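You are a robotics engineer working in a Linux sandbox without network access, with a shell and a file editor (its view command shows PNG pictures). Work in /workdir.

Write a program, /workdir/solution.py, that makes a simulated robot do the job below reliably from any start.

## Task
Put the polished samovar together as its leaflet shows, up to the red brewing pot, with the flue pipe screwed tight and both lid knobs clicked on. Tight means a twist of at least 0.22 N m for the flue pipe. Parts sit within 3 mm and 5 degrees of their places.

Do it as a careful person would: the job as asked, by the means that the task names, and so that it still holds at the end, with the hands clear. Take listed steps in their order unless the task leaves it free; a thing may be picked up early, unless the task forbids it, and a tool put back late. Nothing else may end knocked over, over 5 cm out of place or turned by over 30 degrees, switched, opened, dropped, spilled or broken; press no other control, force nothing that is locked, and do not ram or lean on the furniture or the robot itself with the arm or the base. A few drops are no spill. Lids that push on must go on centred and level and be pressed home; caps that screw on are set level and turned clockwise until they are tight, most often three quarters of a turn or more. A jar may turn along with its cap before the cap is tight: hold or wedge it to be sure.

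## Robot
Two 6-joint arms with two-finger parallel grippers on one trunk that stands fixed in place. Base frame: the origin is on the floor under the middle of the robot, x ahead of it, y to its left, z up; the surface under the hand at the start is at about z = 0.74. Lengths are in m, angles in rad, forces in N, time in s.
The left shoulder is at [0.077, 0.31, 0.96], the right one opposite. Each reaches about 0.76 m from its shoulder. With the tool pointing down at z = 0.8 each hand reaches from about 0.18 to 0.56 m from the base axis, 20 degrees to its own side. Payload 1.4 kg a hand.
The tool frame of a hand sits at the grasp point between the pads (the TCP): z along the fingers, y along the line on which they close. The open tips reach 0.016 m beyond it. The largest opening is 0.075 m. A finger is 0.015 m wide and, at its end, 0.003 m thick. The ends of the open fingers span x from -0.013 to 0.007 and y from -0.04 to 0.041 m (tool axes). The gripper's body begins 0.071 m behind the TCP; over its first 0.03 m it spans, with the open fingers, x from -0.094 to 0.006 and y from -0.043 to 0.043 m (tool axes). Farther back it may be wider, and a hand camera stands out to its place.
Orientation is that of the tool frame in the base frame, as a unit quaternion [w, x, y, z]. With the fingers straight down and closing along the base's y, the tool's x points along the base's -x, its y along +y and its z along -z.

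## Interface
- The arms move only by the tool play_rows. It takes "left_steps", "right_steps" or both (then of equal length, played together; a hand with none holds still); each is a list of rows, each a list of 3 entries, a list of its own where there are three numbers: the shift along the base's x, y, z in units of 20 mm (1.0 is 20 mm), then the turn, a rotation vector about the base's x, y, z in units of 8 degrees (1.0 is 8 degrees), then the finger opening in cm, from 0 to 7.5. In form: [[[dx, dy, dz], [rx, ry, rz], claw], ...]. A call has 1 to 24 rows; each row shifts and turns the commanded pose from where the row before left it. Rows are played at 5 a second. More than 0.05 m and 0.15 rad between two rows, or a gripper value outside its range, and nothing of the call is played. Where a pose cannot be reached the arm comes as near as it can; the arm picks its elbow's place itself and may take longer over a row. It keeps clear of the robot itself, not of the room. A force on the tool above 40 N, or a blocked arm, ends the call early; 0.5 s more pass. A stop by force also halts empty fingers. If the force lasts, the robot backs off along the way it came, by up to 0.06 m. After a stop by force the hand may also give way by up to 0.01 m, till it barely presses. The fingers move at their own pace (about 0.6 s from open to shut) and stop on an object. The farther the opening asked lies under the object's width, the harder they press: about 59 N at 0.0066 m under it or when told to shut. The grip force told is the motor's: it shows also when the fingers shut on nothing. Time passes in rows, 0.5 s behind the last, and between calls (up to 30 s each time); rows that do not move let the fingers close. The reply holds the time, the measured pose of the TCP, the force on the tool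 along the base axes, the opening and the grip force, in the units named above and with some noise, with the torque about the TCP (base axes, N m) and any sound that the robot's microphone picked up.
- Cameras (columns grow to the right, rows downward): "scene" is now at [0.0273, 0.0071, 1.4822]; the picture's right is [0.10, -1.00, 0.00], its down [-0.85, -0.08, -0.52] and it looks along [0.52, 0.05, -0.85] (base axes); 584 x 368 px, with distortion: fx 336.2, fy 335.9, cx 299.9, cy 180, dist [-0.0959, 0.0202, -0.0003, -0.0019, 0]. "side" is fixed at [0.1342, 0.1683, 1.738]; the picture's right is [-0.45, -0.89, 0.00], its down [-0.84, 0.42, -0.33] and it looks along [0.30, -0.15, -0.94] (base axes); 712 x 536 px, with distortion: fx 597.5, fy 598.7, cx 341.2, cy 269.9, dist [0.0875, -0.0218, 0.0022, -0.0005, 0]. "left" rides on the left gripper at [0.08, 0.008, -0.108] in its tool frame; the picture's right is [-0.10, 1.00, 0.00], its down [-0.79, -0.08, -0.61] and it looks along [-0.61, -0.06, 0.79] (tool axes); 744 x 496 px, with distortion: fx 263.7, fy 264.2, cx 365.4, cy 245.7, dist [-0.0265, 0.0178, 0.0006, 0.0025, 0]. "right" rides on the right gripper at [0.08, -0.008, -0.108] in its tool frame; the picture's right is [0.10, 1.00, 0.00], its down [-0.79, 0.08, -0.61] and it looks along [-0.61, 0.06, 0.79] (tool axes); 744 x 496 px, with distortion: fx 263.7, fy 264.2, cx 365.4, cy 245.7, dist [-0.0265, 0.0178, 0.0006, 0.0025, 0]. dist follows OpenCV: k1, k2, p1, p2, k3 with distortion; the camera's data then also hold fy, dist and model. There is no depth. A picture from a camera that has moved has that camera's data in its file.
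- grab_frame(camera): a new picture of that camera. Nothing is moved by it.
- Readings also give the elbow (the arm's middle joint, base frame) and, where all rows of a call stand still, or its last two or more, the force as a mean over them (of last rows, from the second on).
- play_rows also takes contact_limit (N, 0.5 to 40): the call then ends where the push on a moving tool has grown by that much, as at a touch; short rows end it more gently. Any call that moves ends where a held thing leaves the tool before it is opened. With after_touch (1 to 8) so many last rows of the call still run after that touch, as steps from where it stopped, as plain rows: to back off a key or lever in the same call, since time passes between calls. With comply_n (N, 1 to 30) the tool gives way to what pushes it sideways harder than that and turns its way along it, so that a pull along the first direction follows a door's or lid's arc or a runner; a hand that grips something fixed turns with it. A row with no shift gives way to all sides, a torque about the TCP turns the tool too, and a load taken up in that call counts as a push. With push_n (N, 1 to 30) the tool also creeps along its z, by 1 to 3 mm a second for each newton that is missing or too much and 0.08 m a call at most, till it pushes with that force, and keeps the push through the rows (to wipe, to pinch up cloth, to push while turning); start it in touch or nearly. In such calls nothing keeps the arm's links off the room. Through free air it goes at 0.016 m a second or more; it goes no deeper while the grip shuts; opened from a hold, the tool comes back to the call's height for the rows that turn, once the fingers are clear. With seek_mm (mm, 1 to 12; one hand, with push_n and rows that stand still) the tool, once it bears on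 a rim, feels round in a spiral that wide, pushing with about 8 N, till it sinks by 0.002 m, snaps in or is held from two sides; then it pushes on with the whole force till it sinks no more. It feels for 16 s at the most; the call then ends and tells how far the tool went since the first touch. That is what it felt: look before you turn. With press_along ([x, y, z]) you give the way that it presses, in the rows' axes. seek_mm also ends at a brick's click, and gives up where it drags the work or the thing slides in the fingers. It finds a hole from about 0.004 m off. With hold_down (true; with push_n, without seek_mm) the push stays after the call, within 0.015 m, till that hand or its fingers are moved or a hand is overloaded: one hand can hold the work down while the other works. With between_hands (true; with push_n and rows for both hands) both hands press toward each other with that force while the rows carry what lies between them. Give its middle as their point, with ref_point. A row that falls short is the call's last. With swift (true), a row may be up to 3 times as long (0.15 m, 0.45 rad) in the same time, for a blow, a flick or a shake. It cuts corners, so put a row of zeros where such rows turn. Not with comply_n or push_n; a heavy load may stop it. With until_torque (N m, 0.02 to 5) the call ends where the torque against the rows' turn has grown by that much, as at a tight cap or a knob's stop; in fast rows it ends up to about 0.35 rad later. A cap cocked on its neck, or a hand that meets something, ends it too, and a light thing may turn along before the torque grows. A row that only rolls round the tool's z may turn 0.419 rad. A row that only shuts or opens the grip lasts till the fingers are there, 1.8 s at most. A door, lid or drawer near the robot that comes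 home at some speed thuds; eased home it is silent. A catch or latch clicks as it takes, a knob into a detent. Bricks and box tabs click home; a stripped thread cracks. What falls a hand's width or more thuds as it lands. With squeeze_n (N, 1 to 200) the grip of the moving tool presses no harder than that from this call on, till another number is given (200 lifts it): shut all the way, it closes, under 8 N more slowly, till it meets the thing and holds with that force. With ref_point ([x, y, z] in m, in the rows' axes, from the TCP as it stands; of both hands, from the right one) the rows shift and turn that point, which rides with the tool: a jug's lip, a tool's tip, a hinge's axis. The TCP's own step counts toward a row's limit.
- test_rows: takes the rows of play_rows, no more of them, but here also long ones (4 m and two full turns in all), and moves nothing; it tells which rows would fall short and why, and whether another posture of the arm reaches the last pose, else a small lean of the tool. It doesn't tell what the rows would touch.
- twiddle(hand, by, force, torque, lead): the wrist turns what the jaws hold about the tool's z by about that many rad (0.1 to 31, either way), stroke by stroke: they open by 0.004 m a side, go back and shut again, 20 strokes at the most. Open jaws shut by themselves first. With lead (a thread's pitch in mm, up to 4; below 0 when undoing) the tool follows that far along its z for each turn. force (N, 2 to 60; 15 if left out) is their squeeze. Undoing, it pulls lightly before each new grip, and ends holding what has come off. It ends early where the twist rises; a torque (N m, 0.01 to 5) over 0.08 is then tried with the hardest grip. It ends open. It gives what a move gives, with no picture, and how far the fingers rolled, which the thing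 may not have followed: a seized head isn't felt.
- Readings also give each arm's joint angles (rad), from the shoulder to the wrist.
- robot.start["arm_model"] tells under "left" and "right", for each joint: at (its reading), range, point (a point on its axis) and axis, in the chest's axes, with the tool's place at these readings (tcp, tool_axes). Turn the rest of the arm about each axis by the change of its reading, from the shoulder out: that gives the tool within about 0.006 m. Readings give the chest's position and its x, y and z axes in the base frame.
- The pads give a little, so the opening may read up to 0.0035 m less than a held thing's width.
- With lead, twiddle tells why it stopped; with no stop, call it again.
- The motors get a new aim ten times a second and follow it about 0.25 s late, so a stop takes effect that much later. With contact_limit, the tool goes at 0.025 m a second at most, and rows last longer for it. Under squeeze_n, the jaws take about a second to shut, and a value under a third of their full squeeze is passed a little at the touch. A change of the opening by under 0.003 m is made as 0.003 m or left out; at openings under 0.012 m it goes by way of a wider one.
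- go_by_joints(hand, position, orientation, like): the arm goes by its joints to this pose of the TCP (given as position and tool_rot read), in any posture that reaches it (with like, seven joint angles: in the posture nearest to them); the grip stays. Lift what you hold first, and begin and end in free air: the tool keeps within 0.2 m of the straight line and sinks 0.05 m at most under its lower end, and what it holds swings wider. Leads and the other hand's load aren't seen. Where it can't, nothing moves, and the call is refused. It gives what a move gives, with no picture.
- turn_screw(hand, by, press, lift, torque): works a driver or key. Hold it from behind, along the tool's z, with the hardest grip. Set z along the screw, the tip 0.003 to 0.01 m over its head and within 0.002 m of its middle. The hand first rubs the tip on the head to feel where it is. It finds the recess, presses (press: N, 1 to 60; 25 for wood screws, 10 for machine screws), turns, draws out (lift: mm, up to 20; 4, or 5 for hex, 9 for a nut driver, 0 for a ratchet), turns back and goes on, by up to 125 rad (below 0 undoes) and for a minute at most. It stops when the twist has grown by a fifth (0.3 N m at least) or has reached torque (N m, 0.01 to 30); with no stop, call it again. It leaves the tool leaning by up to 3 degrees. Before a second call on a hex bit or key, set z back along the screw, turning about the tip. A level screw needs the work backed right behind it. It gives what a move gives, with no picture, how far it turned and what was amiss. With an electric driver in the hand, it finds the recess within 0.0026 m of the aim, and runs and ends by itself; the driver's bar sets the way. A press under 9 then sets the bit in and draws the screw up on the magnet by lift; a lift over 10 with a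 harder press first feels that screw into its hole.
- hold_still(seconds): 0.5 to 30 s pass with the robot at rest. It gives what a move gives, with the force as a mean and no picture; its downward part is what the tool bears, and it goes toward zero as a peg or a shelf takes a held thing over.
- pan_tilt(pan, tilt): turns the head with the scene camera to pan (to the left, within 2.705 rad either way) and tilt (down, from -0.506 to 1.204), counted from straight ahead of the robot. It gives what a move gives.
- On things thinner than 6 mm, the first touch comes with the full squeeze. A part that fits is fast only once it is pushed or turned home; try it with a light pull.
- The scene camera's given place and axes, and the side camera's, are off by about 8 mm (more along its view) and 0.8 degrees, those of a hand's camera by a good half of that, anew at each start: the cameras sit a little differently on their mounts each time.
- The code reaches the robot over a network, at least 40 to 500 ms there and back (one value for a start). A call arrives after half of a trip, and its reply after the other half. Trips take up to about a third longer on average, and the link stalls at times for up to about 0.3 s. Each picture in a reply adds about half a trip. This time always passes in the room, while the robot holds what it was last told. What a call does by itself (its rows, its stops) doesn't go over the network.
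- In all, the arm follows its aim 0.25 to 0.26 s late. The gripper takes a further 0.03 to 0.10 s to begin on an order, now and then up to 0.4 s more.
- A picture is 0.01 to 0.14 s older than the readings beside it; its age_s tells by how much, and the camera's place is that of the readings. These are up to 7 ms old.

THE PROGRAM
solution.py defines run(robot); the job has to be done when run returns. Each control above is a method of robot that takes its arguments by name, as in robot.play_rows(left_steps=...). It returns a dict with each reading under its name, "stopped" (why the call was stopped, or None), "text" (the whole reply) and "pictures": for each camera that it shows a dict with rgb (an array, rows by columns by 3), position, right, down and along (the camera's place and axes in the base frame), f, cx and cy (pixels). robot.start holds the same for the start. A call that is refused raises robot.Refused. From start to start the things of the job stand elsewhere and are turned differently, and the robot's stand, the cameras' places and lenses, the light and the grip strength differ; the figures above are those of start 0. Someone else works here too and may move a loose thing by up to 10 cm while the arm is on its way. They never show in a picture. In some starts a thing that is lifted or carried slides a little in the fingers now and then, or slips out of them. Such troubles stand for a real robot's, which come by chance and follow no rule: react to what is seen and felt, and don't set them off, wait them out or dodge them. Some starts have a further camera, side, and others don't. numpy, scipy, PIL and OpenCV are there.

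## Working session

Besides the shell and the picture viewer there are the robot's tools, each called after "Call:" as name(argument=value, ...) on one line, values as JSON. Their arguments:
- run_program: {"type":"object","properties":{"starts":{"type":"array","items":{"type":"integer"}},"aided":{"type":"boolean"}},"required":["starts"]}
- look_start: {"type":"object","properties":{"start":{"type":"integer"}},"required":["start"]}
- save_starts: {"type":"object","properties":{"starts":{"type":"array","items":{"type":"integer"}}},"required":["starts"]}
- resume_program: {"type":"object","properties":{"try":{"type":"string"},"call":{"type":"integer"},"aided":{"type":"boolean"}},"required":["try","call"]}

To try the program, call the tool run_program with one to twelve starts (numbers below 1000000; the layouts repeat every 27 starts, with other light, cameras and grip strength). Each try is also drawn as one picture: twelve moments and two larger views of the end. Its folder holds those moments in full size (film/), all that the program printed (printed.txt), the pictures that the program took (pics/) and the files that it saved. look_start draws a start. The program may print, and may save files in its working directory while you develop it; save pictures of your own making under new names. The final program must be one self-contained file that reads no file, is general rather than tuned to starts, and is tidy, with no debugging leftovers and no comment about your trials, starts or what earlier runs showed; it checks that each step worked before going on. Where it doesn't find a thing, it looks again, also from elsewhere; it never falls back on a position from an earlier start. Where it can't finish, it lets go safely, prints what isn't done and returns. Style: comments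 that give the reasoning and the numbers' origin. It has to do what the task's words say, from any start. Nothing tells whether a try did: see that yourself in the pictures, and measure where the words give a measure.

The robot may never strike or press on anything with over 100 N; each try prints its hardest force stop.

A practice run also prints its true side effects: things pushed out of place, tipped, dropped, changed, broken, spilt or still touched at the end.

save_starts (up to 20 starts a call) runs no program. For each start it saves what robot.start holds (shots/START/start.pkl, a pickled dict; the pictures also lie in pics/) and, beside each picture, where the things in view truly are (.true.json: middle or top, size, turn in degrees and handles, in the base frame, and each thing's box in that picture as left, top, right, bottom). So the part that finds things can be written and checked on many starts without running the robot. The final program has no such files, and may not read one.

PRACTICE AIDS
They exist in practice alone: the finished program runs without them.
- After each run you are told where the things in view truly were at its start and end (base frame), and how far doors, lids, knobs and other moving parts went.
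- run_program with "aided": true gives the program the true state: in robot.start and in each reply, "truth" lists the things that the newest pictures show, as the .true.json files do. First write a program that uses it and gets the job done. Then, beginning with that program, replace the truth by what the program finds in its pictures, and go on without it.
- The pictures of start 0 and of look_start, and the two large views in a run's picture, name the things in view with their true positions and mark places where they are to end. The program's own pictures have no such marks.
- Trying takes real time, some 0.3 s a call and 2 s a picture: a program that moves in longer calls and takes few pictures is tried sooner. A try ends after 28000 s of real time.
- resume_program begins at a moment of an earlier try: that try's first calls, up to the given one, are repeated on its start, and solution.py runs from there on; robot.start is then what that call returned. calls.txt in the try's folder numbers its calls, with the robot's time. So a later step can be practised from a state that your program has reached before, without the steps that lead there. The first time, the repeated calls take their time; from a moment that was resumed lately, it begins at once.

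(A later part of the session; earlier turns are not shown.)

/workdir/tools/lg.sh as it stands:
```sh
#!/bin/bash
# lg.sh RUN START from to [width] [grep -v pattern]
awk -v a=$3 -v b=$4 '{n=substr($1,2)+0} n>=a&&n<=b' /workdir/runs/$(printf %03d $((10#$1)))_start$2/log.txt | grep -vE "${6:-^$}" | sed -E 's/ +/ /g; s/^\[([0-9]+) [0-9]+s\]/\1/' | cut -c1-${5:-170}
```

```bash
cd /workdir && cat src/d_shapes.py src/i_space.py src/g_motion.py
```

```text
# ----------------------------------------------------------------------------
# The parts' shapes (mm), as measured in close views of the hand cameras. Each
# stands on z = 0 and is turned as the leaflet's view from above shows it.
# ----------------------------------------------------------------------------

FORKS = (68, 128)  # along the polishing holder


def tube(finish, knots):
    """Rods through (x, y, z, radius) knots."""
    return [rod(finish, a[:3], b[:3], a[3], b[3]) for a, b in zip(knots, knots[1:])]


def foot_shape():
    plate = [(0, 9), (56, 9), (60, 10.9), (60, 14.8), (42.2, 19.9), (28.3, 26.7), (29, 28.5), (29, 30), (22, 30),
             (22, 38.1), (20.1, 40.1), (4.7, 40.1, STEEL), (4.7, 71, STEEL), (3.7, 72, STEEL), (0, 72)]
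    pad = [(0, 0), (5.8, 0), (8.4, 3), (8.4, 10), (0, 10)]
    return Shape(Lathe(BRASS, plate), *(Lathe(BLACK, pad, 46.2 * rot_z(k * np.pi / 3) @ EX) for k in range(6)))


def ring_shape():
    return Shape(Lathe(BRASS, [(23.4, 0), (27, 0), (27, 24), (23.4, 24), (22.8, 22), (22.8, 2)]))


def urn_shape():
    outside = [(6, 7), (28.5, 7), (29.5, 0), (33, 0), (33, 7.6), (48.4, 12.9), (54.7, 21.6), (58.5, 39.7),
               (58.5, 100.8), (59.2, 101), (59.2, 109), (60, 110), (60, 112)]
    inside = [(r, z, TIN) for r, z in ((56.4, 112), (56.2, 42), (51, 25), (44, 16), (30, 11))] + [(6, 11, BLACK)]
    hook = ([(53.5, 71.8), (77.4, 81.5), (77.4, 97.8), (53.5, 97.8)],
            list(itertools.product((77.4, 84.7), (81.5, 87))), list(itertools.product((84.7, 91), (81.5, 97.8))))
    hooks = [Hull(BRASS, [(sx * x, sy * y, z) for x, z in piece for y in (19.7, 22.3)])
             for piece in hook for sx in (-1, 1) for sy in (-1, 1)]
    barrel = [(0, 21.8), (7.4, 21.8), (9.4, 23.8), (9.4, 46.2), (6.3, 46.2), (5.8, 44.7), (5.8, 25), (0, 25)]
    spout = [(0, -93, 33.5, 3.6), (0, -102.5, 33.5, 3.6), (0, -108.4, 28.6, 3.6), (0, -111.2, 17.3, 3.6)]
    return Shape(Lathe(BRASS, outside + inside), *hooks, Lathe(BRASS, barrel, (0, -86, 0)),
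                 rod(BRASS, (0, -56, 33.5), (0, -79, 33.5), 5.1), *tube(BRASS, spout))


def pipe_shape():
    return Shape(Lathe(STEEL, [(0, 20, BLACK), (5, 20, BLACK), (5, 0), (17, 0), (17, 134), (16, 136),
                               (14.4, 136, BLACK), (14.4, 30, BLACK), (0, 30)]))


def handle_shape():
    """Unlike the others it lies along z, with its middle at 0."""
    half = [(8.5, 7.1), (7.9, 13), (5.7, 18.2)]
    return Shape(Lathe(BLACK, [(0, -27, BRASS), (2.8, -27, BRASS), (2.8, -18.2), *((r, -z) for r, z in half[::-1]),
                               *half, (2.8, 18.2, BRASS), (2.8, 27, BRASS), (0, 27)]))


def key_shape():
    stem = [(0, 0), (3.8, 0), (4.8, 1), (4.8, 19), (8.5, 19), (8.5, 20.7), (4, 23.2), (0, 23.2)]
    loop = [(2.3, -2.4), (7.2, -2.4), (7.2, 2.4), (2.3, 2.4)]
    return Shape(box(BRASS, (-4.1, 4.1), (-2.4, 2.4), (22, 43)), Lathe(BRASS, stem),
                 *(Lathe(BRASS, loop, (x, 0, z), EY) for x, z in ((-8.4, 36.9), (8.4, 36.9), (0, 47.8))))


def lid_shape():
    plate = [(18.4, 9.3), (49, 4), (49, 0), (53, 0), (53, 6), (60, 6), (60, 8.3), (40, 11.6), (22, 16), (22, 26), (18.4, 26)]
    pin = [(0, 9), (6.4, 9), (6.4, 13), (2.6, 13), (2.6, 20.5), (1.9, 21.5), (0, 21.5)]
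    return Shape(Lathe(BRASS, plate), Lathe(BRASS, pin, (-44, 0, 0)), Lathe(BRASS, pin, (44, 0, 0)))


def knob_shape():
    return Shape(Lathe(BLACK, [(0, 0), (6.4, 0), (8.6, 7), (8.9, 13), (8.2, 16.5), (4.5, 18.8), (0, 19)]))


def crown_shape():
    return Shape(Lathe(BRASS, [(18.3, 0), (22.9, 0), (22.9, 16.5), (29.4, 19.2), (30, 29), (28.3, 29), (27, 22), (17.7, 22)]))


def pot_shape():
    outside = [(0, 0), (25, 0), (25, 8.2), (30.9, 15), (33.9, 23), (35.2, 31), (33.3, 40), (29.7, 48), (22, 54.9), (22, 58)]
    inside = [(r, z, TIN) for r, z in ((19, 58), (19, 52), (32, 36), (30, 18), (20, 4), (0, 4))]
    spout = [(-33, 0, 23.6, 7.4), (-45.3, 0, 30.6, 5.4), (-50.4, 0, 46.1, 4.1), (-57.8, 0, 53.6, 3.4)]
    bow = [(x, 0, z, 3.6) for x, z in ((29, 45.5), (44.8, 49.5), (53.9, 45.3), (56.3, 35.3), (53, 27.7), (45.8, 24), (32, 20.6))]
    return Shape(Lathe(RED, outside + inside), *tube(RED, spout), *tube(RED, bow))


def cap_shape():
    return Shape(Lathe(RED, [(0, 0), (16.5, 0), (16.5, 7), (23, 7), (23, 8.4), (13, 13), (4.8, 14.7), (6.3, 18),
                             (7.3, 22), (7.5, 26), (4.4, 28.5), (0, 29)]))


def holder_shape():
    """Its block is at x = 0, and the handles lie in its forks."""
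    fork = ((-11.9, -3.7, 23.6), (-3.7, 3.7, 13.6), (3.7, 11.9, 23.6))
    return Shape(box(WOOD, (-24, 160), (-32, 32), (0, 4.5)), box(WOOD, (-19.7, 19.7), (-19.8, 19.8), (4.5, 26)),
                 *(box(WOOD, (x + a, x + b), (sy * 19.7, sy * 23.4), (4.5, top))
                   for a, b, top in fork for x in FORKS for sy in (-1, 1)))


def leaflet_shape():
    """A board that faces -x and leans back by 28 degrees. Its most colourful drawings serve as marks."""
    def on_board(right, up, out):
        return rot_y(28 * DEG) @ [-out, -right, up]

    def drawing(finish, right, up, half_width, half_height):
        return Hull(finish, [on_board(right + half_width * np.cos(a), up + half_height * np.sin(a), out)
                             for a in np.arange(10) * np.pi / 5 for out in (0, 0.3 + 0.3 * (finish == RED))])
    brass = [(-151, 216, 40, 22), (-50, 233, 14, 12), (50, 227, 14, 14), (-50, 156, 15, 9), (151, 146, 15, 13),
             (49, 43, 17, 27), (151, 61, 24, 24)]
    red = [(49, 80, 10, 10), (151, 61, 14, 14), (-52, 54, 12, 9), (-52, 23, 20, 12), (-152, 68, 7, 7)]
    board = Hull(WHITE, [on_board(*corner) for corner in itertools.product((-210, 210), (3, 302), (0, -5))])
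    return Shape(*(drawing(BRASS, *mark) for mark in brass), *(drawing(RED, *mark) for mark in red), rough=[board])


# ----------------------------------------------------------------------------
# Keeping clear of things, and finding a way between them
# ----------------------------------------------------------------------------

REACH_SLACK = 0.07  # rad kept from the joints' ends, for friction, load and corrections
WAY_CLEARANCE = 20 * MM  # a moving hand trails its command by 10 mm and more
TIGHTEST = 2.6 * MM  # skins that cross have points nearer than this


@functools.cache
def hand_balls(opening):
    """Points on a hand, and a margin for each that grows with its distance from the tips."""
    points = np.vstack([PALM.skin, CAMERA_STALK.skin]
                       + [shape.skin + sign * opening / 2 * EY for sign, shape in FINGERS.items()])
    points = np.vstack([thinned(points[(low < points[:, 2]) & (points[:, 2] <= high)], cell * MM)
                        for low, high, cell in ((-0.008, 1, 4), (-0.04, -0.008, 9), (-1, -0.04, 17))])
    return np.column_stack([points, np.minimum(0.07 * (0.0154 - points[:, 2]), 6 * MM)])


@functools.cache
def limb_balls():
    return [(joint, np.column_stack([np.linspace(a, b, int(length(np.subtract(b, a)) / 25) + 2)]) * MM, r * MM)
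            for joint, a, b, r in LIMBS if joint > 1]


def swollen(placed, by):
    """Clouds of points round the placed shapes, `by` m farther out."""
    return [apply(T, shape.coarse_skin) + by * way for shape, T in placed for way in np.vstack([np.eye(3), -np.eye(3)])]


class Space:
    """What one arm has to keep clear of, as a cloud of points."""

    def __init__(self, arm, but=(), also=(), other_arm=True):
        self.arm = arm
        clouds = [apply(arm.world.trunk.pose(), TRUNK.skin), *also]
        clouds += [thing.skin() for thing in arm.world.things if thing.found and thing not in but and thing is not arm.held]
        for other in arm.world.arms:
            if other_arm and other is not arm:
                clouds += swollen(other.shapes(), 20 * MM)  # the robot stops well before its arms meet
        self.tree = cKDTree(np.vstack(clouds + arm.world.clutter), balanced_tree=False, compact_nodes=False)

    def gaps(self, q, opening, within, load=None):
        """Clearance of each point of the arm, and of the thing `load` in its hand, up to `within`."""
        frames, hand = self.arm.frames_at(q), hand_balls(round(opening, 3))
        groups = [(apply(frames[-1], hand[:, :3]), hand[:, 3])]
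        groups += [(apply(frames[joint], points), radius) for joint, points, radius in limb_balls()]
        if load:
            groups.append((apply(frames[-1] @ load.local, load.shape.coarse_skin), 0))
        gaps = [np.minimum(self.tree.query(points, distance_upper_bound=within + np.max(margin))[0],
                           points[:, 2] - TABLE_Z + 1 * MM) - margin for points, margin in groups]
        return np.minimum(np.concatenate(gaps), within)

    def gap(self, q):
        arm = self.arm
        return self.gaps(q, arm.width if arm.held else arm.opening, 40 * MM, arm.held).min()

    def detours(self, ends):
        """Postures to try on the way: first some above its two ends, then ever wilder mixes of those."""
        arm, known = self.arm, list(ends)
        # Higher up, the hand may have to draw back, or to lean back about what it holds.
        for up, (back, lean), q in itertools.product((0.04, 0.1, 0.18), ((0, 0), (0.07, 0), (0.03, 0.45)), ends):
            T, (out, across, _) = arm.frames_at(q)[-1], rot_z(q[0]).T
            pivot = pose(at=(T @ arm.held.local if arm.held else T)[:3, 3])
            above = arm.posture(shifted(pivot, up * EZ - back * out) @ pose(rot_of(-lean * across)) @ inverse(pivot) @ T)
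            if slack(above) > REACH_SLACK:
                known.append(above)
                yield above
        dice = np.random.default_rng(0)
        for wildness in np.linspace(0.1, 0.5, 400):
            one, other = dice.choice(known, 2)
            q = dice.normal(one + (other - one) * dice.random(6).round(), wildness)
            if slack(q := np.clip(q, JOINT_LOW + REACH_SLACK, JOINT_HIGH - REACH_SLACK)) > REACH_SLACK / 2:
                yield q

    def way_to(self, goal):
        """Postures that lead the arm to `goal`, if any. A tree of clear legs grows from each end till they meet."""
        ends = [self.arm.q, goal]
        # The ends lie near things, so less room is asked for there.
        at_ends = np.array([min(gap, 0.6 * gap) - 1.5 * MM for gap in map(self.gap, ends)])

        def toward(start, end):
            """The last clear posture on the straight way from `start` to `end`."""
            whole, done, last = sweep(end - start), 0, start
            while done < whole:
                q = start + (end - start) * done / whole
                need = min(clearance, *(at_ends + 0.08 * sweep(ends - q)))
                if (spare := self.gap(q) - need) < 0:
                    return last
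                done, last = done + spare + max(need, 6 * MM), q
            return end

        def nearest(tree, q):
            return min(tree, key=lambda way: sweep(way[-1] - q))

        for clearance in (WAY_CLEARANCE, WAY_CLEARANCE / 3):
            trees = [[end] for end in ends[:1]], [[end] for end in ends[1:]]
            for aim, k in itertools.product([goal, *self.detours(ends)], (0, 1)):
                branch = nearest(trees[k], aim)
                if sweep((q := toward(branch[-1], aim)) - branch[-1]) < 10 * MM and q is not goal:
                    continue
                trees[k].append(branch := branch + [q])
                other = nearest(trees[1 - k], q)
                if toward(q, other[-1]) is other[-1]:
                    rest, way = (branch + other[::-1])[::1 - 2 * k], []
                    while len(rest) > 1:  # leaves out the corners that can be cut
                        rest = rest[next(i for i in range(len(rest) - 1, 0, -1)
                                         if i == 1 or toward(rest[0], rest[i]) is rest[i]):]
                        way.append(rest[0])
                    return way


def sweep(change):
    """About how far (m) the farthest point of an arm moves when its joints change by so much."""
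    return length(change * [0.55, 0.55, 0.4, 0.3, 0.22, 0.16])


# ----------------------------------------------------------------------------
# Choosing the hand and the grip for a move
# ----------------------------------------------------------------------------

HOVER = 40 * MM  # from this far above a hand takes its first look


def way_in(tool):
    """The fingers come from as nearly above as they can without sweeping sideways."""
    return unit(EZ - tool[2, 1] * tool[:3, 1])


def workable(tool):
    """The fingers point downward, and close along a line that is not too steep."""
    return tool[2, 2] < 0 and abs(tool[2, 1]) < 0.55


def effort(space, tool, opening, rise):
    """How awkward it is to work with the tool at this pose, and to rise from it."""
    low = space.arm.posture(tool)
    if slack(low) < REACH_SLACK:
        return np.inf
    high = space.arm.posture(shifted(tool, rise * way_in(tool)))
    if slack(high) < REACH_SLACK:
        return np.inf
    gaps = space.gaps(low, opening, 20 * MM)
    for q in (high, (low + high) / 2):
        if gaps.min() > TIGHTEST:
            gaps = np.minimum(gaps, space.gaps(q, opening, 20 * MM))
    if gaps.min() <= TIGHTEST:
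        return np.inf
    # The robot may refuse to go within 10 mm of its trunk, and it judges that by the motors' readings.
    by_trunk = TRUNK.distance(apply(forward(space.arm.side, low), PALM.coarse_skin), 20 * MM).min()
    # A nearly straight elbow magnifies the motors' jitter; a leaning hand sees less well and
    # meets the part askew.
    return (np.square(1 - gaps / (20 * MM)).sum() / 25 + 3 * ramp(min(low[2], high[2]), 1.3, 0.6) ** 2
            + ramp(min(slack(low), slack(high)), 0.4, REACH_SLACK) + 0.1 * low[5] ** 2
            + 2 * (1 + tool[2, 2]) + 6 * abs(tool[2, 1]) + 12 * ramp(by_trunk, 20 * MM, 0)
            + sum(2 * (length(change_between(T, tool) / spread(80, 25)) < 1) for T in space.arm.balked))


@dataclasses.dataclass
class Move:
    cost: float = np.inf
    arm: Arm = None
    grip: Grip = None
    tool: np.ndarray = None  # in the thing's frame
    goal: np.ndarray = None

    def __bool__(self):
        return self.arm is not None


class Planner:
    """Weighs the ways of moving one thing."""

    def __init__(self, thing, but=(), also=()):
        self.thing = thing
        self.spaces = {arm: Space(arm, [thing, *but], also, other_arm=False) for arm in thing.world.arms}
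        self.efforts = {}

    def effort(self, arm, tool, opening, rise):
        key = arm, (tool + 1e-7).round(4).tobytes(), opening, rise
        if key not in self.efforts:
            self.efforts[key] = effort(self.spaces[arm], tool, opening, rise)
        return self.efforts[key]

    def picks(self, start=None, grips=None):
        """The ways of picking the thing up from the pose `start`, or from where it is, best first."""
        grips = grips or self.thing.kind.grips
        if start is None:
            start, arm = self.thing.pose(), self.thing.parent
            if arm in self.spaces:
                return [Move(0, arm, arm.grip, inverse(self.thing.local))] if arm.grip in grips else []
        picks = [Move(grip.cost + self.effort(arm, T, grip.opening, HOVER), arm, grip, tool)
                 for grip in grips for tool, T in zip(grip.tools, start @ grip.askew @ grip.tools)
                 if workable(T) for arm in self.spaces]
        return sorted((pick for pick in picks if pick.cost < np.inf), key=lambda pick: pick.cost)

    def pick_cost(self, start=None):
        return min((pick.cost for pick in self.picks(start)), default=np.inf)

    def best(self, picks, goals, rise=HOVER):
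        """The easiest move that begins with one of `picks` and ends at one of the poses `goals`."""
        best = Move()
        for pick, goal in itertools.product(picks, goals):
            if pick.cost > best.cost - 0.05:
                break
            if workable(T := goal @ pick.tool):
                cost = pick.cost + self.effort(pick.arm, T, pick.grip.opening, rise)
                if cost < best.cost:
                    best = dataclasses.replace(pick, cost=cost, goal=goal)
        return best


# ----------------------------------------------------------------------------
# Choosing where a hand's camera looks from
# ----------------------------------------------------------------------------

STANCES = [(abs(lean - 10) / 120 + (roll / 130) ** 2, rot_y(-lean * DEG) @ DOWN @ rot_z(roll * DEG))
           for lean in (-15, 10, 35, 60) for roll in range(-100, 101, 25)]


def viewpoint(arms, thing, T, slant, unlike=(), blocking=(), lowest=0):
    """The arm and the tool's pose that best show `thing` at T: from `slant` rad off its axis, and from another
    side than the cameras at the places `unlike`. The arm keeps off the placed shapes `blocking` and above `lowest`."""
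    middle, options = apply(T, thing.shape.centre), []
    costs, rots = map(np.array, zip(*STANCES))
    for azimuth, elevation in itertools.product(range(0, 360, 18), (24, 36, 50, 66)):
        way = rot_z(azimuth * DEG) @ rot_y(-elevation * DEG) @ EX
        cost = (((np.arccos(abs(way @ T[:3, 2])) - slant) / (22 * DEG)) ** 2
                + sum(4 * max(way @ unit(place - middle), 0) ** 2 for place in unlike))
        for arm, distance in itertools.product(arms, (0.19, 0.24, 0.3, 0.37)):
            eye = middle + (distance + 0.4 * thing.shape.radius) * way
            facing = rot_z(bearing(eye - shoulder(arm.side))) @ rots
            right, down, ahead = (-way @ facing @ arm.mount[:3, :3]).T
            # The lower part of the picture shows the hand itself.
            for k in np.flatnonzero((np.abs(right) < 0.9 * ahead) & (np.abs(down + 0.2 * ahead) < 0.42 * ahead)):
                options.append((cost + distance / 0.1 + costs[k], arm, facing[k], eye))

    marks = apply(T, thing.shape.coarse_skin[::len(thing.shape.coarse_skin) // 50 + 1])
    placed = [(other.shape, other.pose()) for other in thing.world.things if other.found and other is not thing]
    placed += [(TRUNK, thing.world.trunk.pose()), *blocking]
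    clouds = [apply(T, thing.shape.skin), *swollen(blocking, 10 * MM)]
    spaces = {arm: Space(arm, also=clouds, other_arm=False) for arm in arms}
    best = np.inf, None, None
    for cost, arm, rot, eye in sorted(options, key=lambda option: option[0]):
        if cost > best[0] - 0.3:
            break
        q = arm.posture(tool := pose(rot, eye - rot @ arm.mount[:3, 3]))
        if slack(q) > REACH_SLACK and tool[2, 3] > lowest and spaces[arm].gaps(q, arm.opening, 36 * MM).min() > 35 * MM:
            hidden = cast(eye, unit(marks - eye), placed + arm.shapes(q, stalk=False))[0] < length(marks - eye) - 3 * MM
            seen = apply(inverse(tool @ arm.mount), marks)
            cut_off = (np.abs(seen[:, :2]) > seen[:, 2:] * [1.25, 0.83]).any()  # a little inside the picture's edges
            cost += 5 * hidden.mean() + 3 * cut_off + ramp(q[2], 1.1, 0.6)
            best = min(best, (cost, arm, tool), key=lambda option: option[0])
    return best[1:]


# ----------------------------------------------------------------------------
# Moving an arm
# ----------------------------------------------------------------------------

class Setback(Exception):
    """A step has not worked; it may be tried again."""


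class Arm(Linkage):
    # The joints are springs (N m / rad), and friction holds them this far (rad) behind their command.
    STIFFNESS = np.array([80, 80, 80, 10, 10, 10])
    FRICTION = np.array([0.007, 0.015, 0.008, 0.005, 0.005, 0.005])

    def __init__(self, robot, world, side):
        super().__init__(world, side, robot.start)
        world.arms.append(self)
        self.robot, self.reply = robot, robot.start
        self.command, self.sent = self.q, forward(side, self.q)
        self.lag = np.array([self.FRICTION, -self.FRICTION])  # as learnt, for each way of turning
        self.opening = 75 * MM
        self.held = self.grip = None
        self.balked = []  # the tool's poses at setbacks

    def mirrored(self, posture):
        """A posture of the left arm, as this arm takes it."""
        return posture * [SIDES[self.side], 1, 1, 1, SIDES[self.side], SIDES[self.side]]

    def take_in(self, reply):
        self.reply = reply
        self.world.heard += str(reply.get("heard") or "")
        for arm in self.world.arms:
            arm.read(reply)

    def send(self, postures, **options):
        """Commands these postures, one a row."""
        for first in range(0, len(postures), 24):
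            rows = []
            for self.command in postures[first:first + 24]:
                # The robot rounds each row, so they are rounded here and the rest is carried on.
                T = forward(self.side, self.command)
                shift = (T - self.sent)[:3, 3].round(4)
                turn = vector_of(T[:3, :3] @ self.sent[:3, :3].T).round(3)
                self.sent = pose(rot_of(turn) @ self.sent[:3, :3], self.sent[:3, 3] + shift)
                rows.append([(shift / 0.02).tolist(), (turn / (8 * DEG)).tolist(),
                             float(np.clip(100 * self.opening, 0, 7.5))])
            self.take_in(self.robot.play_rows(**{self.side + "_steps": rows}, **options))
            if self.reply["stopped"] or "short by" in self.reply["text"]:
                why = self.reply["stopped"] or f"the {self.side} hand falls short"
                self.resume()
                raise Setback(why)
            if self.has_dropped():
                raise Setback(f"{self.held} has slipped out")

    def has_dropped(self):
        """The fingers may have caught it again by its tip, but that hold would not last."""
        return self.held and self.width < 0.75 * self.grip.width - 2 * MM

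    def resume(self):
        """Rows are relative, so after a stop the command is made a known pose again."""
        self.command = self.q + self.yield_to(self.q)
        self.sent = forward(self.side, self.command)
        x, y, z, w = Rotation.from_matrix(self.sent[:3, :3]).as_quat().tolist()
        try:
            self.take_in(self.robot.go_by_joints(
                hand=self.side, position=self.sent[:3, 3].tolist(), orientation=[w, x, y, z],
                like=self.reply[self.side + "_joint angles"]))
        except self.robot.Refused:
            pass  # the stop has left the command near the tool, and the lag that is learnt takes up the rest

    def yield_to(self, q, push=0.0):
        """How far the joints give way under the load, and when it is pressed down with `push` N."""
        frames = self.frames_at(q)
        up, wrench = frames[-1][2, :3], np.zeros(6)
        if self.held:
            for force, spot in ((9.81 * self.load, self.held.shape.centre), (-push, np.zeros(3))):
                wrench += force * np.r_[up, np.cross(apply(self.held.local, spot), up)]
        return jacobian(frames).T @ wrench / self.STIFFNESS

    def follow(self, postures, pace, push=0.0, learn=False, **options):
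        """Goes through the postures at `pace` m a row, leading each joint by its friction."""
        way = np.vstack([self.q, postures])
        turning = np.clip(np.diff(way, axis=0) / 1.5e-3, -1, 1)
        aims = [q + self.yield_to(q, push) + self.lag[0] * (1 + t) / 2 + self.lag[1] * (1 - t) / 2
                for q, t in zip(way[1:], turning)]
        aims = np.clip(aims, JOINT_LOW - [0, 0, 0.1, 0, 0, 0], JOINT_HIGH)
        self.send(paced(self.side, np.vstack([self.command, aims]), pace), **options)
        if learn:
            self.lag += 0.5 * np.clip(way[-1] - self.q, -0.015, 0.015) * [turning[-1] == 1, turning[-1] == -1]
            self.lag = np.clip(self.lag, -0.04, 0.04)

    def line(self, A, B):
        """Postures along the straight way of the tool from A to B."""
        shift, turn = (B - A)[:3, 3], vector_of(B[:3, :3] @ A[:3, :3].T)
        shares = np.linspace(0, 1, int(max(length(shift) / 0.015, length(turn) / 0.1)) + 2)[1:]
        return [self.posture(pose(rot_of(s * turn) @ A[:3, :3], A[:3, 3] + s * shift)) for s in shares]

    def glide(self, T, pace=8 * MM, **options):
        """Moves the tool straight to T."""
        postures = self.line(self.pose(), T)
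        if slack(postures[-1]) < -0.03:
            raise Setback("the hand cannot reach there")
        self.follow(postures, pace, **options)

    def settle(self, T, within):
        """Moves the tool straight to T in free air, and again till it is there, asking a little less each time."""
        spot = self.held.local[:, 3] if self.held else [0, 0, 0, 1]
        for tolerance in within + np.array([0, 0, 0.2, 0.5, 0.8, 1.1, 1.5, 2]) * MM:
            self.glide(T, learn=True)
            if length((T - self.pose()) @ spot * [1, 1, 0.35, 0]) < tolerance:
                return
        raise Setback(f"the {self.side} hand does not get to its place")

    def set_opening(self, opening, step=75 * MM):
        """Moves the fingers, by `step` at a time."""
        for self.opening in np.linspace(self.opening, opening, int(abs(opening - self.opening) / step) + 2)[1:]:
            self.send([self.command])

    def bear_down(self, push):
        """Rests the held thing where it is, and presses on it with `push` N."""
        self.follow([self.q], 5 * MM, push=9.81 * self.load + push)


def refined(postures, step):
    return np.vstack([postures[:1]] + [np.linspace(a, b, int(np.abs(b - a).max() / step) + 2)[1:]
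                                       for a, b in zip(postures, postures[1:])])


def paced(side, postures, pace):
    """One posture a row, along straight lines in joint space."""
    fine = refined(postures, 0.04)
    tools = [forward(side, q) for q in fine]
    steps = np.array([change_between(A, B) for A, B in zip(tools, tools[1:])])
    rows = np.r_[0, np.maximum(length(steps[:, :3]) / pace, length(steps[:, 3:]) / 0.105).cumsum()]
    # Start and stop gently; the fastest row is then 1.3 times the mean, still under 0.15 rad.
    share = np.linspace(0, 1, int(rows[-1]) + 2)[1:]
    marks = rows[-1] * (share - 0.3 * np.sin(2 * np.pi * share) / (2 * np.pi))
    return np.column_stack([np.interp(marks, rows, joint) for joint in fine.T])
```

```bash
cd /workdir && grep -n -B14 -A24 "Traceback" runs/030_start62/log.txt | cut -c1-220; grep "MOVE\|PRINT" runs/030_start62/log.txt | cut -c1-150; python - <<'E'
import cv2
s=cv2.imread('runs/030_start62/pics/248_scene.png');cv2.imwrite('tmp/a.png',cv2.resize(s,None,fx=2,fy=2,interpolation=cv2.INTER_CUBIC))
E
```

```text
190-[198 410s]   way r 1 [ 0.2 -0.5  2.4  0.6 -0.3  0.5]
191-[201 414s] look lr urn77 lid77 urn65 pot63 | foot q77 d0.3,0.1 [341.3  28.6 740.2] t0.1 true [345.  33.] [740. 812.] t0 y-100.0 | pipe q70 d0.2,0.0 [339.4  29.5 831.3] t0.5 true [343.  33.] [831. 967.] t1 y-100.0
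192-[202 418s]   glide l err [ 0.6 -1.6  2.6] z 819.8 [0.3, -1.9, -1.0] L 
193-[203 419s]   glide l err [-1.   0.3 -0.9] z 816.3 [2.8, -2.1, -0.4] L 
194-[204 420s]   glide l err [ 0.3  1.8 -0.7] z 816.5 [1.4, -0.1, -2.7] L 
195-[205 421s]   glide l err [1.1 0.3 0.4] z 817.6 [-3.4, 1.7, -3.3] L 
196-[206 422s]   glide l err [ 1.4 -0.8  0.8] z 818.0 [3.8, -3.0, -0.5] L 
197-[207 423s]   glide l err [-1.4  1.9 -1.9] z 815.3 [2.6, -1.1, -0.4] L 
198-[208 425s]   glide l err [ 3.2 -1.4  2.8] z 820.0 [-0.2, 1.3, -3.0] L 
199-[209 426s]   glide l err [ 3.  -1.3  1.4] z 818.6 [3.1, -2.2, -1.5] L 
200-[209 426s] PRINT Trying again: the left hand does not get to its place
201-[210 427s]   way r 1 [-1.3 -0.1  1.8  1.2 -0.  -0. ]
202-[212 433s]   glide l err [-2.   1.6 -2.2] z 875.5 [-4.0, 4.2, -4.7]  
203-[213 433s] look s urn69 foot73 hold74 pot71 lid75 crow69 key70 hand65 cap82 hand64 knob82 knob82
204:[213 433s] Traceback (most recent call last):
205-  File "solution.py", line 2693, in run
206-    _run(robot);v=verdict(robot);log('VERDICT',v,D.get('said'));_print(v,'cpu %.0f'%time.process_time(),D.get('said',[])[:6])
207-    ~~~~^^^^^^^
208-  File "solution.py", line 2564, in run
209-    job.persist(seat)
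210-    ~~~~~~~~~~~^^^^^^
211-  File "solution.py", line 2683, in persist
212-    save_state(h,f'{i}{SHORT[id(seat.kind.shape)] if seat else "foot"}');_persist(h,seat)
213-                                                                         ~~~~~~~~^^^^^^^^
214-  File "solution.py", line 2542, in persist
215-    return self.fit(seat) if seat else self.place_foot()
216-           ~~~~~~~~^^^^^^
217-  File "solution.py", line 2477, in fit
218-    self.bring(thing, seat)
219-    ~~~~~~~~~~^^^^^^^^^^^^^
220-  File "solution.py", line 2466, in bring
221-    move = self.prepare(thing, self.pose_of(seat) @ turns, seat.entry + 20 * MM, seat.grips)
222-  File "solution.py", line 2367, in prepare
223-    self.make_way(thing, 0)
224-    ~~~~~~~~~~~~~^^^^^^^^^^
225-  File "solution.py", line 2344, in make_way
226-    self.slide_holder(thing)
227-    ~~~~~~~~~~~~~~~~~^^^^^^^
228-  File "solution.py", line 2330, in slide_holder
[49 158s] MOVE foot left cost 0.4 tilt 24 w 9 from [483.5  27.5] to [340.  30. 740.]
[78 203s] MOVE ring left cost 0.6 tilt 0 w 54 from [317.3 163.3] to [341.2  28.6 770.1]
[108 249s] MOVE urn left cost 0.1 tilt 15 w 5 from [500.1 370. ] to [341.4  28.7 787.3]
[145 308s] MOVE pipe left cost 1.8 tilt 55 w 34 from [318.7 303.4] to [330. 490. 740.]
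[180 379s] MOVE pipe left cost 0.8 tilt 0 w 34 from [330.1 488.9] to [341.6  28.8 798.2]
[209 426s] PRINT Trying again: the left hand does not get to its place
```

View /workdir/tmp/a.png

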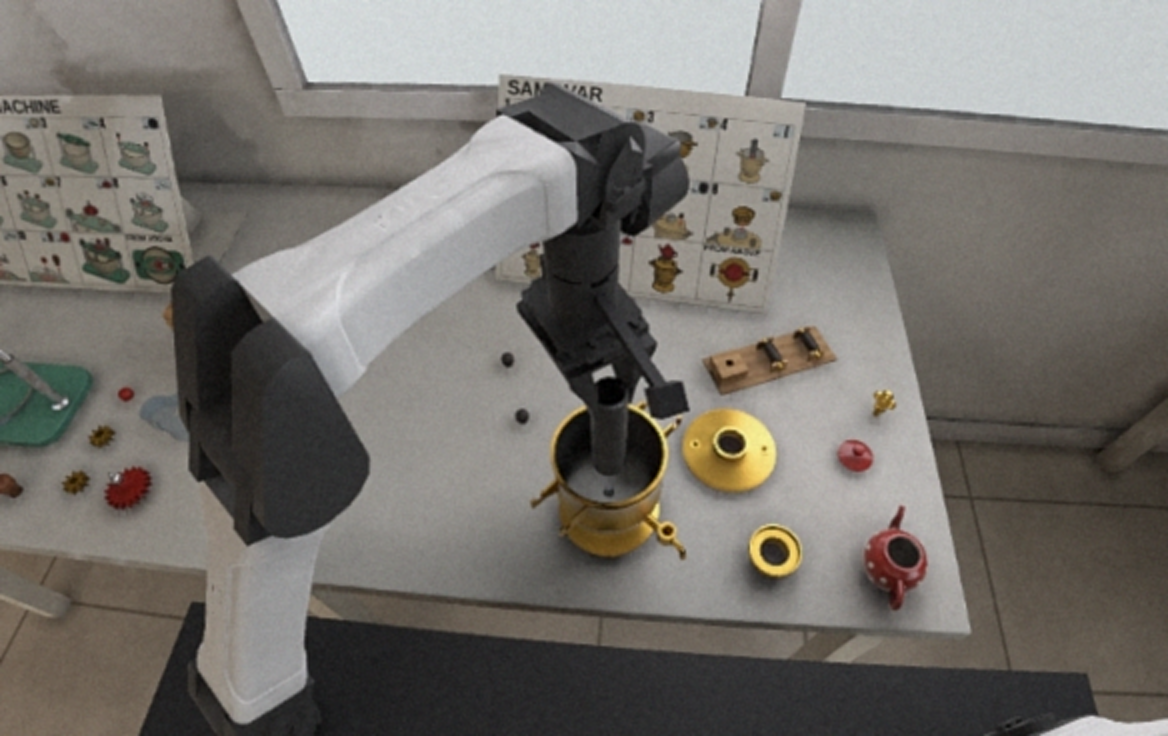

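```bash
cd /workdir && sh tools/lg.sh 030 65 340 660 200 "way\|VIEW" | awk '/glide/{n++; s=s" "$(NF); z=$0; next} {if(n){match(z,/z [0-9.]+/); print "   ",n,"glides",substr(z,RSTART,RLENGTH),s; n=0;s=""}; if($0!~/opening/) print substr($0,1,20) substr($0,length($0)-70)}' | cut -c1-200 | head -90; sh tools/lg.sh 030 65 940 1020 260 "way\|VIEW\|glide\|opening" | tail -32; cat tools/fake.py
```

```text
343 look rl urn80 po6 d0.2,0.0 [346. 28.1 829. ] t1.5 true [341. 22.] [828. 965.] t1 y-13.0
    4 glides z 816.3  L L L L
349 look rl urn79 po d0.1,0.0 [356.2 29.8 816.2] t0.0 true [350. 23.] [816. 952.] t0 y-13.0
    5 glides z 818.9  L L L L L
356 look rl urn80 po3 d0.0,0.0 [355. 32.1 818.7] t0.3 true [349. 24.] [818. 955.] t0 y-13.0
    4 glides z 817.1  L L L L
362 look rl urn80 po d0.0,0.0 [354.3 30.2 817.6] t0.2 true [348. 23.] [817. 954.] t0 y-13.0
    2 glides z 802.1  0.8] -2.7]
365 bear 3 z 801.8 [365 bear 3 z 801.8 [-1.0, -2.7, 2.1]
    3 glides z 800.8  0.09 0.08 0.13
374 look rl foot83 p d2.8,0.4 [354.2 30.4 802.6] t0.4 true [348. 23.] [802. 938.] t0 y-64.0
    3 glides z 929.4  L L L
    3 glides z 801.1  0.04 0.08 0.06
387 look rl foot83 pd1.6,0.2 [354.1 30.5 802.5] t0.4 true [348. 23.] [802. 938.] t0 y-114.0
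    1 glides z 929.5  L
    3 glides z 801.1  0.07 0.11 0.03
398 look rl foot82 pd1.9,0.0 [354.7 30.4 802.1] t0.4 true [348. 23.] [802. 938.] t0 y-165.0
    1 glides z 929.4  L
    3 glides z 800.3  0.08 0.08 0.06
409 look rl foot83 p d3.6,0.2 [354.3 30.5 802. ] t0.5 true [348. 23.] [802. 938.] t0 y144.0
    1 glides z 929.1  L
    3 glides z 800.4  0.05 0.06 0.08
420 look rl foot83 p2 d3.9,0.3 [354.2 30.8 801.8] t0.3 true [348. 23.] [801. 937.] t0 y94.0
    3 glides z 927.3  L L L
    3 glides z 799.9  0.07 0.07 0.06
433 look rl foot83 p3 d2.4,0.2 [354.2 30.7 801.4] t0.4 true [348. 23.] [801. 937.] t0 y42.0
    2 glides z 930.2  L L
    3 glides z 800.4  0.1 0.11 0.09
445 look rl foot83 p3 d2.3,0.0 [354.5 30.7 801.4] t0.5 true [348. 23.] [801. 937.] t0 y-9.0
    3 glides z 928.4  L L L
    3 glides z 799.8  0.09 0.09 0.09
458 look rl foot83 p d3.1,0.2 [354.5 30.9 801.2] t0.4 true [348. 23.] [801. 937.] t0 y-60.0
    3 glides z 927.0  L L L
    3 glides z 799.9  0.1 0.07 0.08
471 look rl foot83 pd2.6,0.0 [354.4 30.9 800.8] t0.4 true [348. 23.] [801. 937.] t0 y-112.0
    1 glides z 928.5  L
    3 glides z 799.3  0.13 0.04 0.07
482 look rl foot83 pd3.6,0.2 [354.4 30.9 800.8] t0.4 true [348. 23.] [800. 936.] t0 y-163.0
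    1 glides z 928.0  L
    3 glides z 799.6  0.07 0.06 0.08
493 look rl foot82 p d2.6,0.1 [354.1 31.2 800.5] t0.3 true [348. 23.] [800. 936.] t0 y146.0
    4 glides z 928.6  L L L L
    3 glides z 798.9  0.05 0.06 0.03
507 look rl foot83 p64 d2.0,0.2 [354.5 31. 800.1] t0.3 true [348. 23.] [800. 936.] t0 y97.0
    2 glides z 928.8  L L
    3 glides z 798.4  0.07 0.11 0.07
519 look rl foot83 p63 d2.4,0.2 [354.5 31. 800. ] t0.2 true [348. 23.] [800. 936.] t0 y45.0
    2 glides z 927.0  L L
    3 glides z 798.6  0.02 0.06 0.06
531 look rl foot83 p3 d2.4,0.3 [354.4 31.1 799.8] t0.3 true [348. 23.] [800. 936.] t0 y-7.0
    4 glides z 928.5  L L L L
    3 glides z 798.3  0.02 0.08 0.05
545 look rl foot83 p d1.8,0.0 [354.8 30.9 799.6] t0.3 true [348. 23.] [799. 935.] t0 y-57.0
    1 glides z 927.9  L
    3 glides z 798.1  0.1 0.11 0.06
556 look rl foot83 pd2.8,0.3 [354.5 31.1 799.4] t0.4 true [348. 23.] [799. 935.] t0 y-108.0
    4 glides z 924.7  L L L L
    3 glides z 798.2  0.03 0.02 0.08
570 look rl foot82 pd2.3,0.2 [354.3 31.1 799.1] t0.4 true [348. 23.] [799. 935.] t0 y-159.0
    1 glides z 927.4  L
    3 glides z 798.0  0.07 0.07 0.0
581 look rl foot83 p3 d3.7,0.4 [354.6 31. 798.9] t0.1 true [348. 23.] [799. 935.] t0 y152.0
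    4 glides z 926.0  L L L L
    3 glides z 797.4  0.08 0.11 0.08
595 look rl foot82 p3 d3.3,0.6 [354.7 31. 798.6] t0.1 true [348. 23.] [798. 934.] t0 y100.0
    5 glides z 922.9  L L L L L
    4 glides z 797.3  0.01 0.09 0.05 0.06
611 look rl foot83 p64 d3.9,0.5 [354.6 31. 798.3] t0.3 true [348. 23.] [798. 934.] t0 y31.0
    1 glides z 924.4  L
613 PRINT Trying aga613 PRINT Trying again: the flue pipe does not get tight
617 way l 2 [ 1.3 -0617 way l 2 [ 1.3 -0.1 1.8 1.2 0. 0. ]
    1 glides z 965.5  -2.0]
621 look s urn71 foo621 look s urn71 foot82 pot66 lid82 crow77 cap81 knob81
621 way r 1 [-1.3 -0621 way r 1 [-1.3 -0.1 1.8 1.2 -0. -0. ]
623 way l 1 [-0.7 0.623 way l 1 [-0.7 0.5 1.3 1.4 0. -1.7]
625 look l urn79 pip625 look l urn79 pipe66 foot81
    3 glides z 956.1  L L L
629 look l urn79 foo65 d0.1,0.0 [355. 30.8 798.4] t0.1 true [348. 23.] [798. 934.] t0 y31.0
    4 glides z 925.9  L L L L
    9 glides z 793.9  0.06 0.08 0.24 0.31 0.3 0.04 0.24 0.37 0.55
648 bear 2 z 795.7 [648 bear 2 z 795.7 [-1.6, 1.5, 1.6]
649 look l | TURN fo| TURN foot lead 106.5 yaw -44 t0 true [349. 23.] [740. 812.] t0 y-43.0
    1 glides z 965.6  -1.8]
654 look l urn77 pot d1.9,0.4 [354.9 31.1 797.6] t0.2 true [349. 23.] [798. 934.] t0 y-27.0
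654 SITS pipe [-0.2 654 SITS pipe [-0.2 0.7 -0.4 0.1 -0.1 0.5]
654 === STATE 4handl654 === STATE 4handle cpu 69
655 look s urn63 pip655 look s urn63 pipe63 foot83 hold72 pot64 lid74 crow78 hand60 hand62
655 MOVE handle righe right cost 4.5 tilt 52 w 17 from [632.2 -88.4] to [413.6 -22.6 877. ]
655 way l 1 [ 1.3 -0655 way l 1 [ 1.3 -0.1 1.8 1.2 0. 0. ]
656 way r 1 [0.4 1. 656 way r 1 [0.4 1. 1.1 0.4 0.1 0.2]
995 way r 1 [ 0.4 -0.2 1.8 1. -0.2 0.6]
998 look lr urn75 lid80 urn75 lid73 | pot q70 d0.0,0.0 [351. 32.4 941.5] t0.4 true [347. 23.] [941. 999.] t0 y-43.0 | cap q69 d0.7,0.3 [ 351.4 29.6 1019.6] t0.3 true [347. 21.] [1018. 1048.] t1 y7.0
999 glide l err [0.7 0.5 2.7] z 1007.1 [3.1, -2.7, 2.3] L 
1000 glide l err [ 0.4 -0.9 2. ] z 1006.5 [4.8, -4.3, 2.0] L 
1001 glide l err [-0.3 -0.5 -0.9] z 1003.6 [1.4, -2.0, 2.4] L 
1003 look lr urn70 lid81 urn71 lid73 | pot q70 d0.0,0.0 [351. 32.4 941.5] t0.4 true [347. 23.] [941. 999.] t0 y-43.0 | cap q71 d0.1,0.1 [ 351.7 30.9 1003.8] t0.1 true [348. 22.] [1003. 1032.] t0 y7.0
1004 glide l err [ 0.4 -0. -0.2] z 1004.3 [3.2, -2.9, 2.0] L 
1006 look lr urn70 lid81 urn72 lid73 | pot q70 d0.0,0.0 [350.9 32.5 941.5] t0.4 true [347. 23.] [941. 999.] t0 y-43.0 | cap q71 d0.0,0.0 [ 352.4 31.5 1003.9] t0.2 true [348. 22.] [1003. 1032.] t0 y7.0
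1007 glide l err [ 0.2 -0.8 1.7] z 998.5 [0.2, -0.1, -0.4] 
1008 glide l err [ 0.4 -1.1 6. ] z 997.5 [3.0, -1.4, 2.3] 
1009 bear 3 z 993.2 [-0.2, 0.6, 0.5]
1012 opening 34.0 width 33.7 0.0
1013 glide l err [ 1. -1.7 -0.1] z 1064.7 [-2.7, 2.2, -3.0] 
1015 look lr urn76 lid82 urn75 lid73 | pot q70 d0.1,0.2 [350.8 32.4 941.5] t0.5 true [347. 23.] [941. 999.] t0 y-43.0 | cap q69 d0.9,0.2 [350.4 32.3 992.9] t0.4 true [346. 24.] [ 992. 1021.] t0 y7.0
1015 SITS cap [-1.4 -0.5 0.5 -0.4 0.1 0.1]
1015 SITS cap [-1.4 -0.5 0.5 -0.4 0.1 0.1]
1015 way r 1 [-1.3 -0.1 1.8 1.2 -0. -0. ]
1016 way l 1 [ 1.3 -0.1 1.8 1.2 0. 0. ]
1018 END ring [-0.7 -0.7 0. ] yaw 0 tilt 0
1018 END urn [-1. -1. 0.] yaw 0 tilt 0
1018 END pipe [0. 0. 0.] yaw 0 tilt 0
1018 END key [-0.9 -1. 0. ] yaw 0 tilt 0
1018 END handle [-1.8 0.1 0. ] yaw 0 tilt 24
1018 END handle [-1.8 -0.6 0. ] yaw 0 tilt 13
1018 END lid [-0.7 -0.7 0. ] yaw 0 tilt 0
1018 END knob [-0.1 -0.1 0. ] yaw 0 tilt 0
1018 END knob [-0.6 -0.6 0. ] yaw 0 tilt 0
1018 END crown [-0.7 -0.7 0. ] yaw 0 tilt 0
1018 END pot [-1.5 -1.4 0. ] yaw 0 tilt 0
1018 END cap [-2.9 -1.3 0. ] yaw 0 tilt 0
1018 END foot [0. 0. 0.] yaw 0 tilt 0
1018 VERDICT CHECK cap:3.2mm,0d,t0 ['613:the flue pipe does not get tight']
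"""Kinematic dry run with perfect eyes: python tools/fake.py "starts" """
import sys,os,pickle;os.environ['OMP_NUM_THREADS']=os.environ['OPENBLAS_NUM_THREADS']='1';sys.path.insert(0,'/workdir/tools');import lay
os.makedirs('/workdir/tmp/fake',exist_ok=True);os.chdir('/workdir/tmp/fake')
exec(compile(open('/workdir/solution.py').read(),'/workdir/solution.py','exec'))
class Fake:
    class Refused(Exception): pass
    def __init__(s,n):
        s.start=pickle.load(open(f'/workdir/shots/{n}/start.pkl','rb'));s.truth=lay.full(n);s.r={k:v for k,v in s.start.items() if k!='pictures'};s.T={};s.t=0
        for h in SIDES:
            w,x,y,z=s.r[h+'_tool_rot'];s.T[h]=pose(Rotation.from_quat([x,y,z,w]).as_matrix(),s.r[h+'_position'])
    def pan_tilt(s,**k): return s.play_rows()
    hold_still=pan_tilt
    def grab_frame(s,camera): return dict(pictures={camera:s.start['pictures'][camera]})
    def play_rows(s,**k):
        for h in SIDES:
            for sh,ro,c in k.get(h+'_steps',[]):
                assert length(sh)*.02<.05 and length(ro)*8*DEG<.15,(sh,ro)
                s.T[h]=pose(rot_of(np.array(ro)*8*DEG)@s.T[h][:3,:3],s.T[h][:3,3]+np.array(sh)*.02);s.r[h+'_grip_width']=max(c/100,D.get('w',0));s.t+=.2
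            x,y,z,w=Rotation.from_matrix(s.T[h][:3,:3]).as_quat();s.r[h+'_tool_rot']=[w,x,y,z];s.r[h+'_position']=s.T[h][:3,3];s.r[h+'_moment']=[0,0,.6 if D['call']>D.get('sc',0)+25 else .07]
        s.t+=1;return dict(s.r,t=s.t,stopped=None,text='')
Arm.FRICTION=np.zeros(6);Arm.STIFFNESS=Arm.STIFFNESS*1e6;Arm.BACKLASH=0
World._fit=lambda *a:(.7,50)
def picture(s,arm=None):
    p=type('P',(),{})();p.camera=arm.camera if arm else s.head_camera;return p
World.in_plain_view=lambda *a:False
Eyes.picture=picture;Poll.count=lambda s,*a,**k:setattr(s,'lead',9) or True
class Search:
    def __init__(s,w,p): s.w=w;s.picture=p
    def clutter(s): return []
    def table_edges(s): return [(o,max(t.middle()[:2]@o for t in s.w.things)+e) for o,e in zip(np.array([[1,0],[0,1],[-1,0],[0,-1]]),(.1,.15,.02,.04))]
    def find(s,t):
        w=s.w;truth=D['robot'].r.truth;name={v:k for k,v in KIND.items()}.get(nm(t));hs=[u for u in truth if u['name']=='samovar handle']
        c=[u for u in truth if u['name']==name and not any(o.found and o.kind is t.kind and length(o.middle()-u['centre'])<.01 for o in w.things)]
        if t.kind is HOLDER and not c: c=[dict(min(hs,key=lambda u:np.dot(u['centre'],rot_z(u['yaw']*DEG)[:,0])),name='polishing holder',tilt=0,foot_top_z=[.74])]
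        if t.kind is LEAFLET:
            lf=[u for u in truth if u['name']=='samovar leaflet'];c,yaw=(lf[0]['centre'],lf[0]['yaw']) if lf else ([max(u['centre'][0] for u in truth if u['name'] in KIND and u['centre'][1]>-.1)+.16,.13],-90)
            T=pose(rot_z((yaw+90)*DEG),[*c[:2],.74])@pose(at=[-.096,0,0])
        else: T=D.pop('fallen') if t.strayed else true_pose(c[0])
        w.reset(t,None,T,spread(1,1));t.set_found(True)
hook(Hands,'grasp',before=lambda s,t,m:D.update(w=m.grip.width));hook(Hands,'screw_tight',before=lambda *a:D.update(sc=D['call']))
def dry(n):
    D.update(moves=[],said=[],call=0);t0=time.process_time()
    try: _run(Spy(Fake(n)))
    except Exception:
        import traceback;_print(traceback.format_exc()[-700:])
    _print(n,'cpu %.0f sim %.0f'%(time.process_time()-t0,D['t']),' '.join(D['moves']),sorted({s.split(':',1)[1] for s in D['said']}),flush=True)
if __name__=='__main__':
    for n in eval(sys.argv[1]): dry(n)
```

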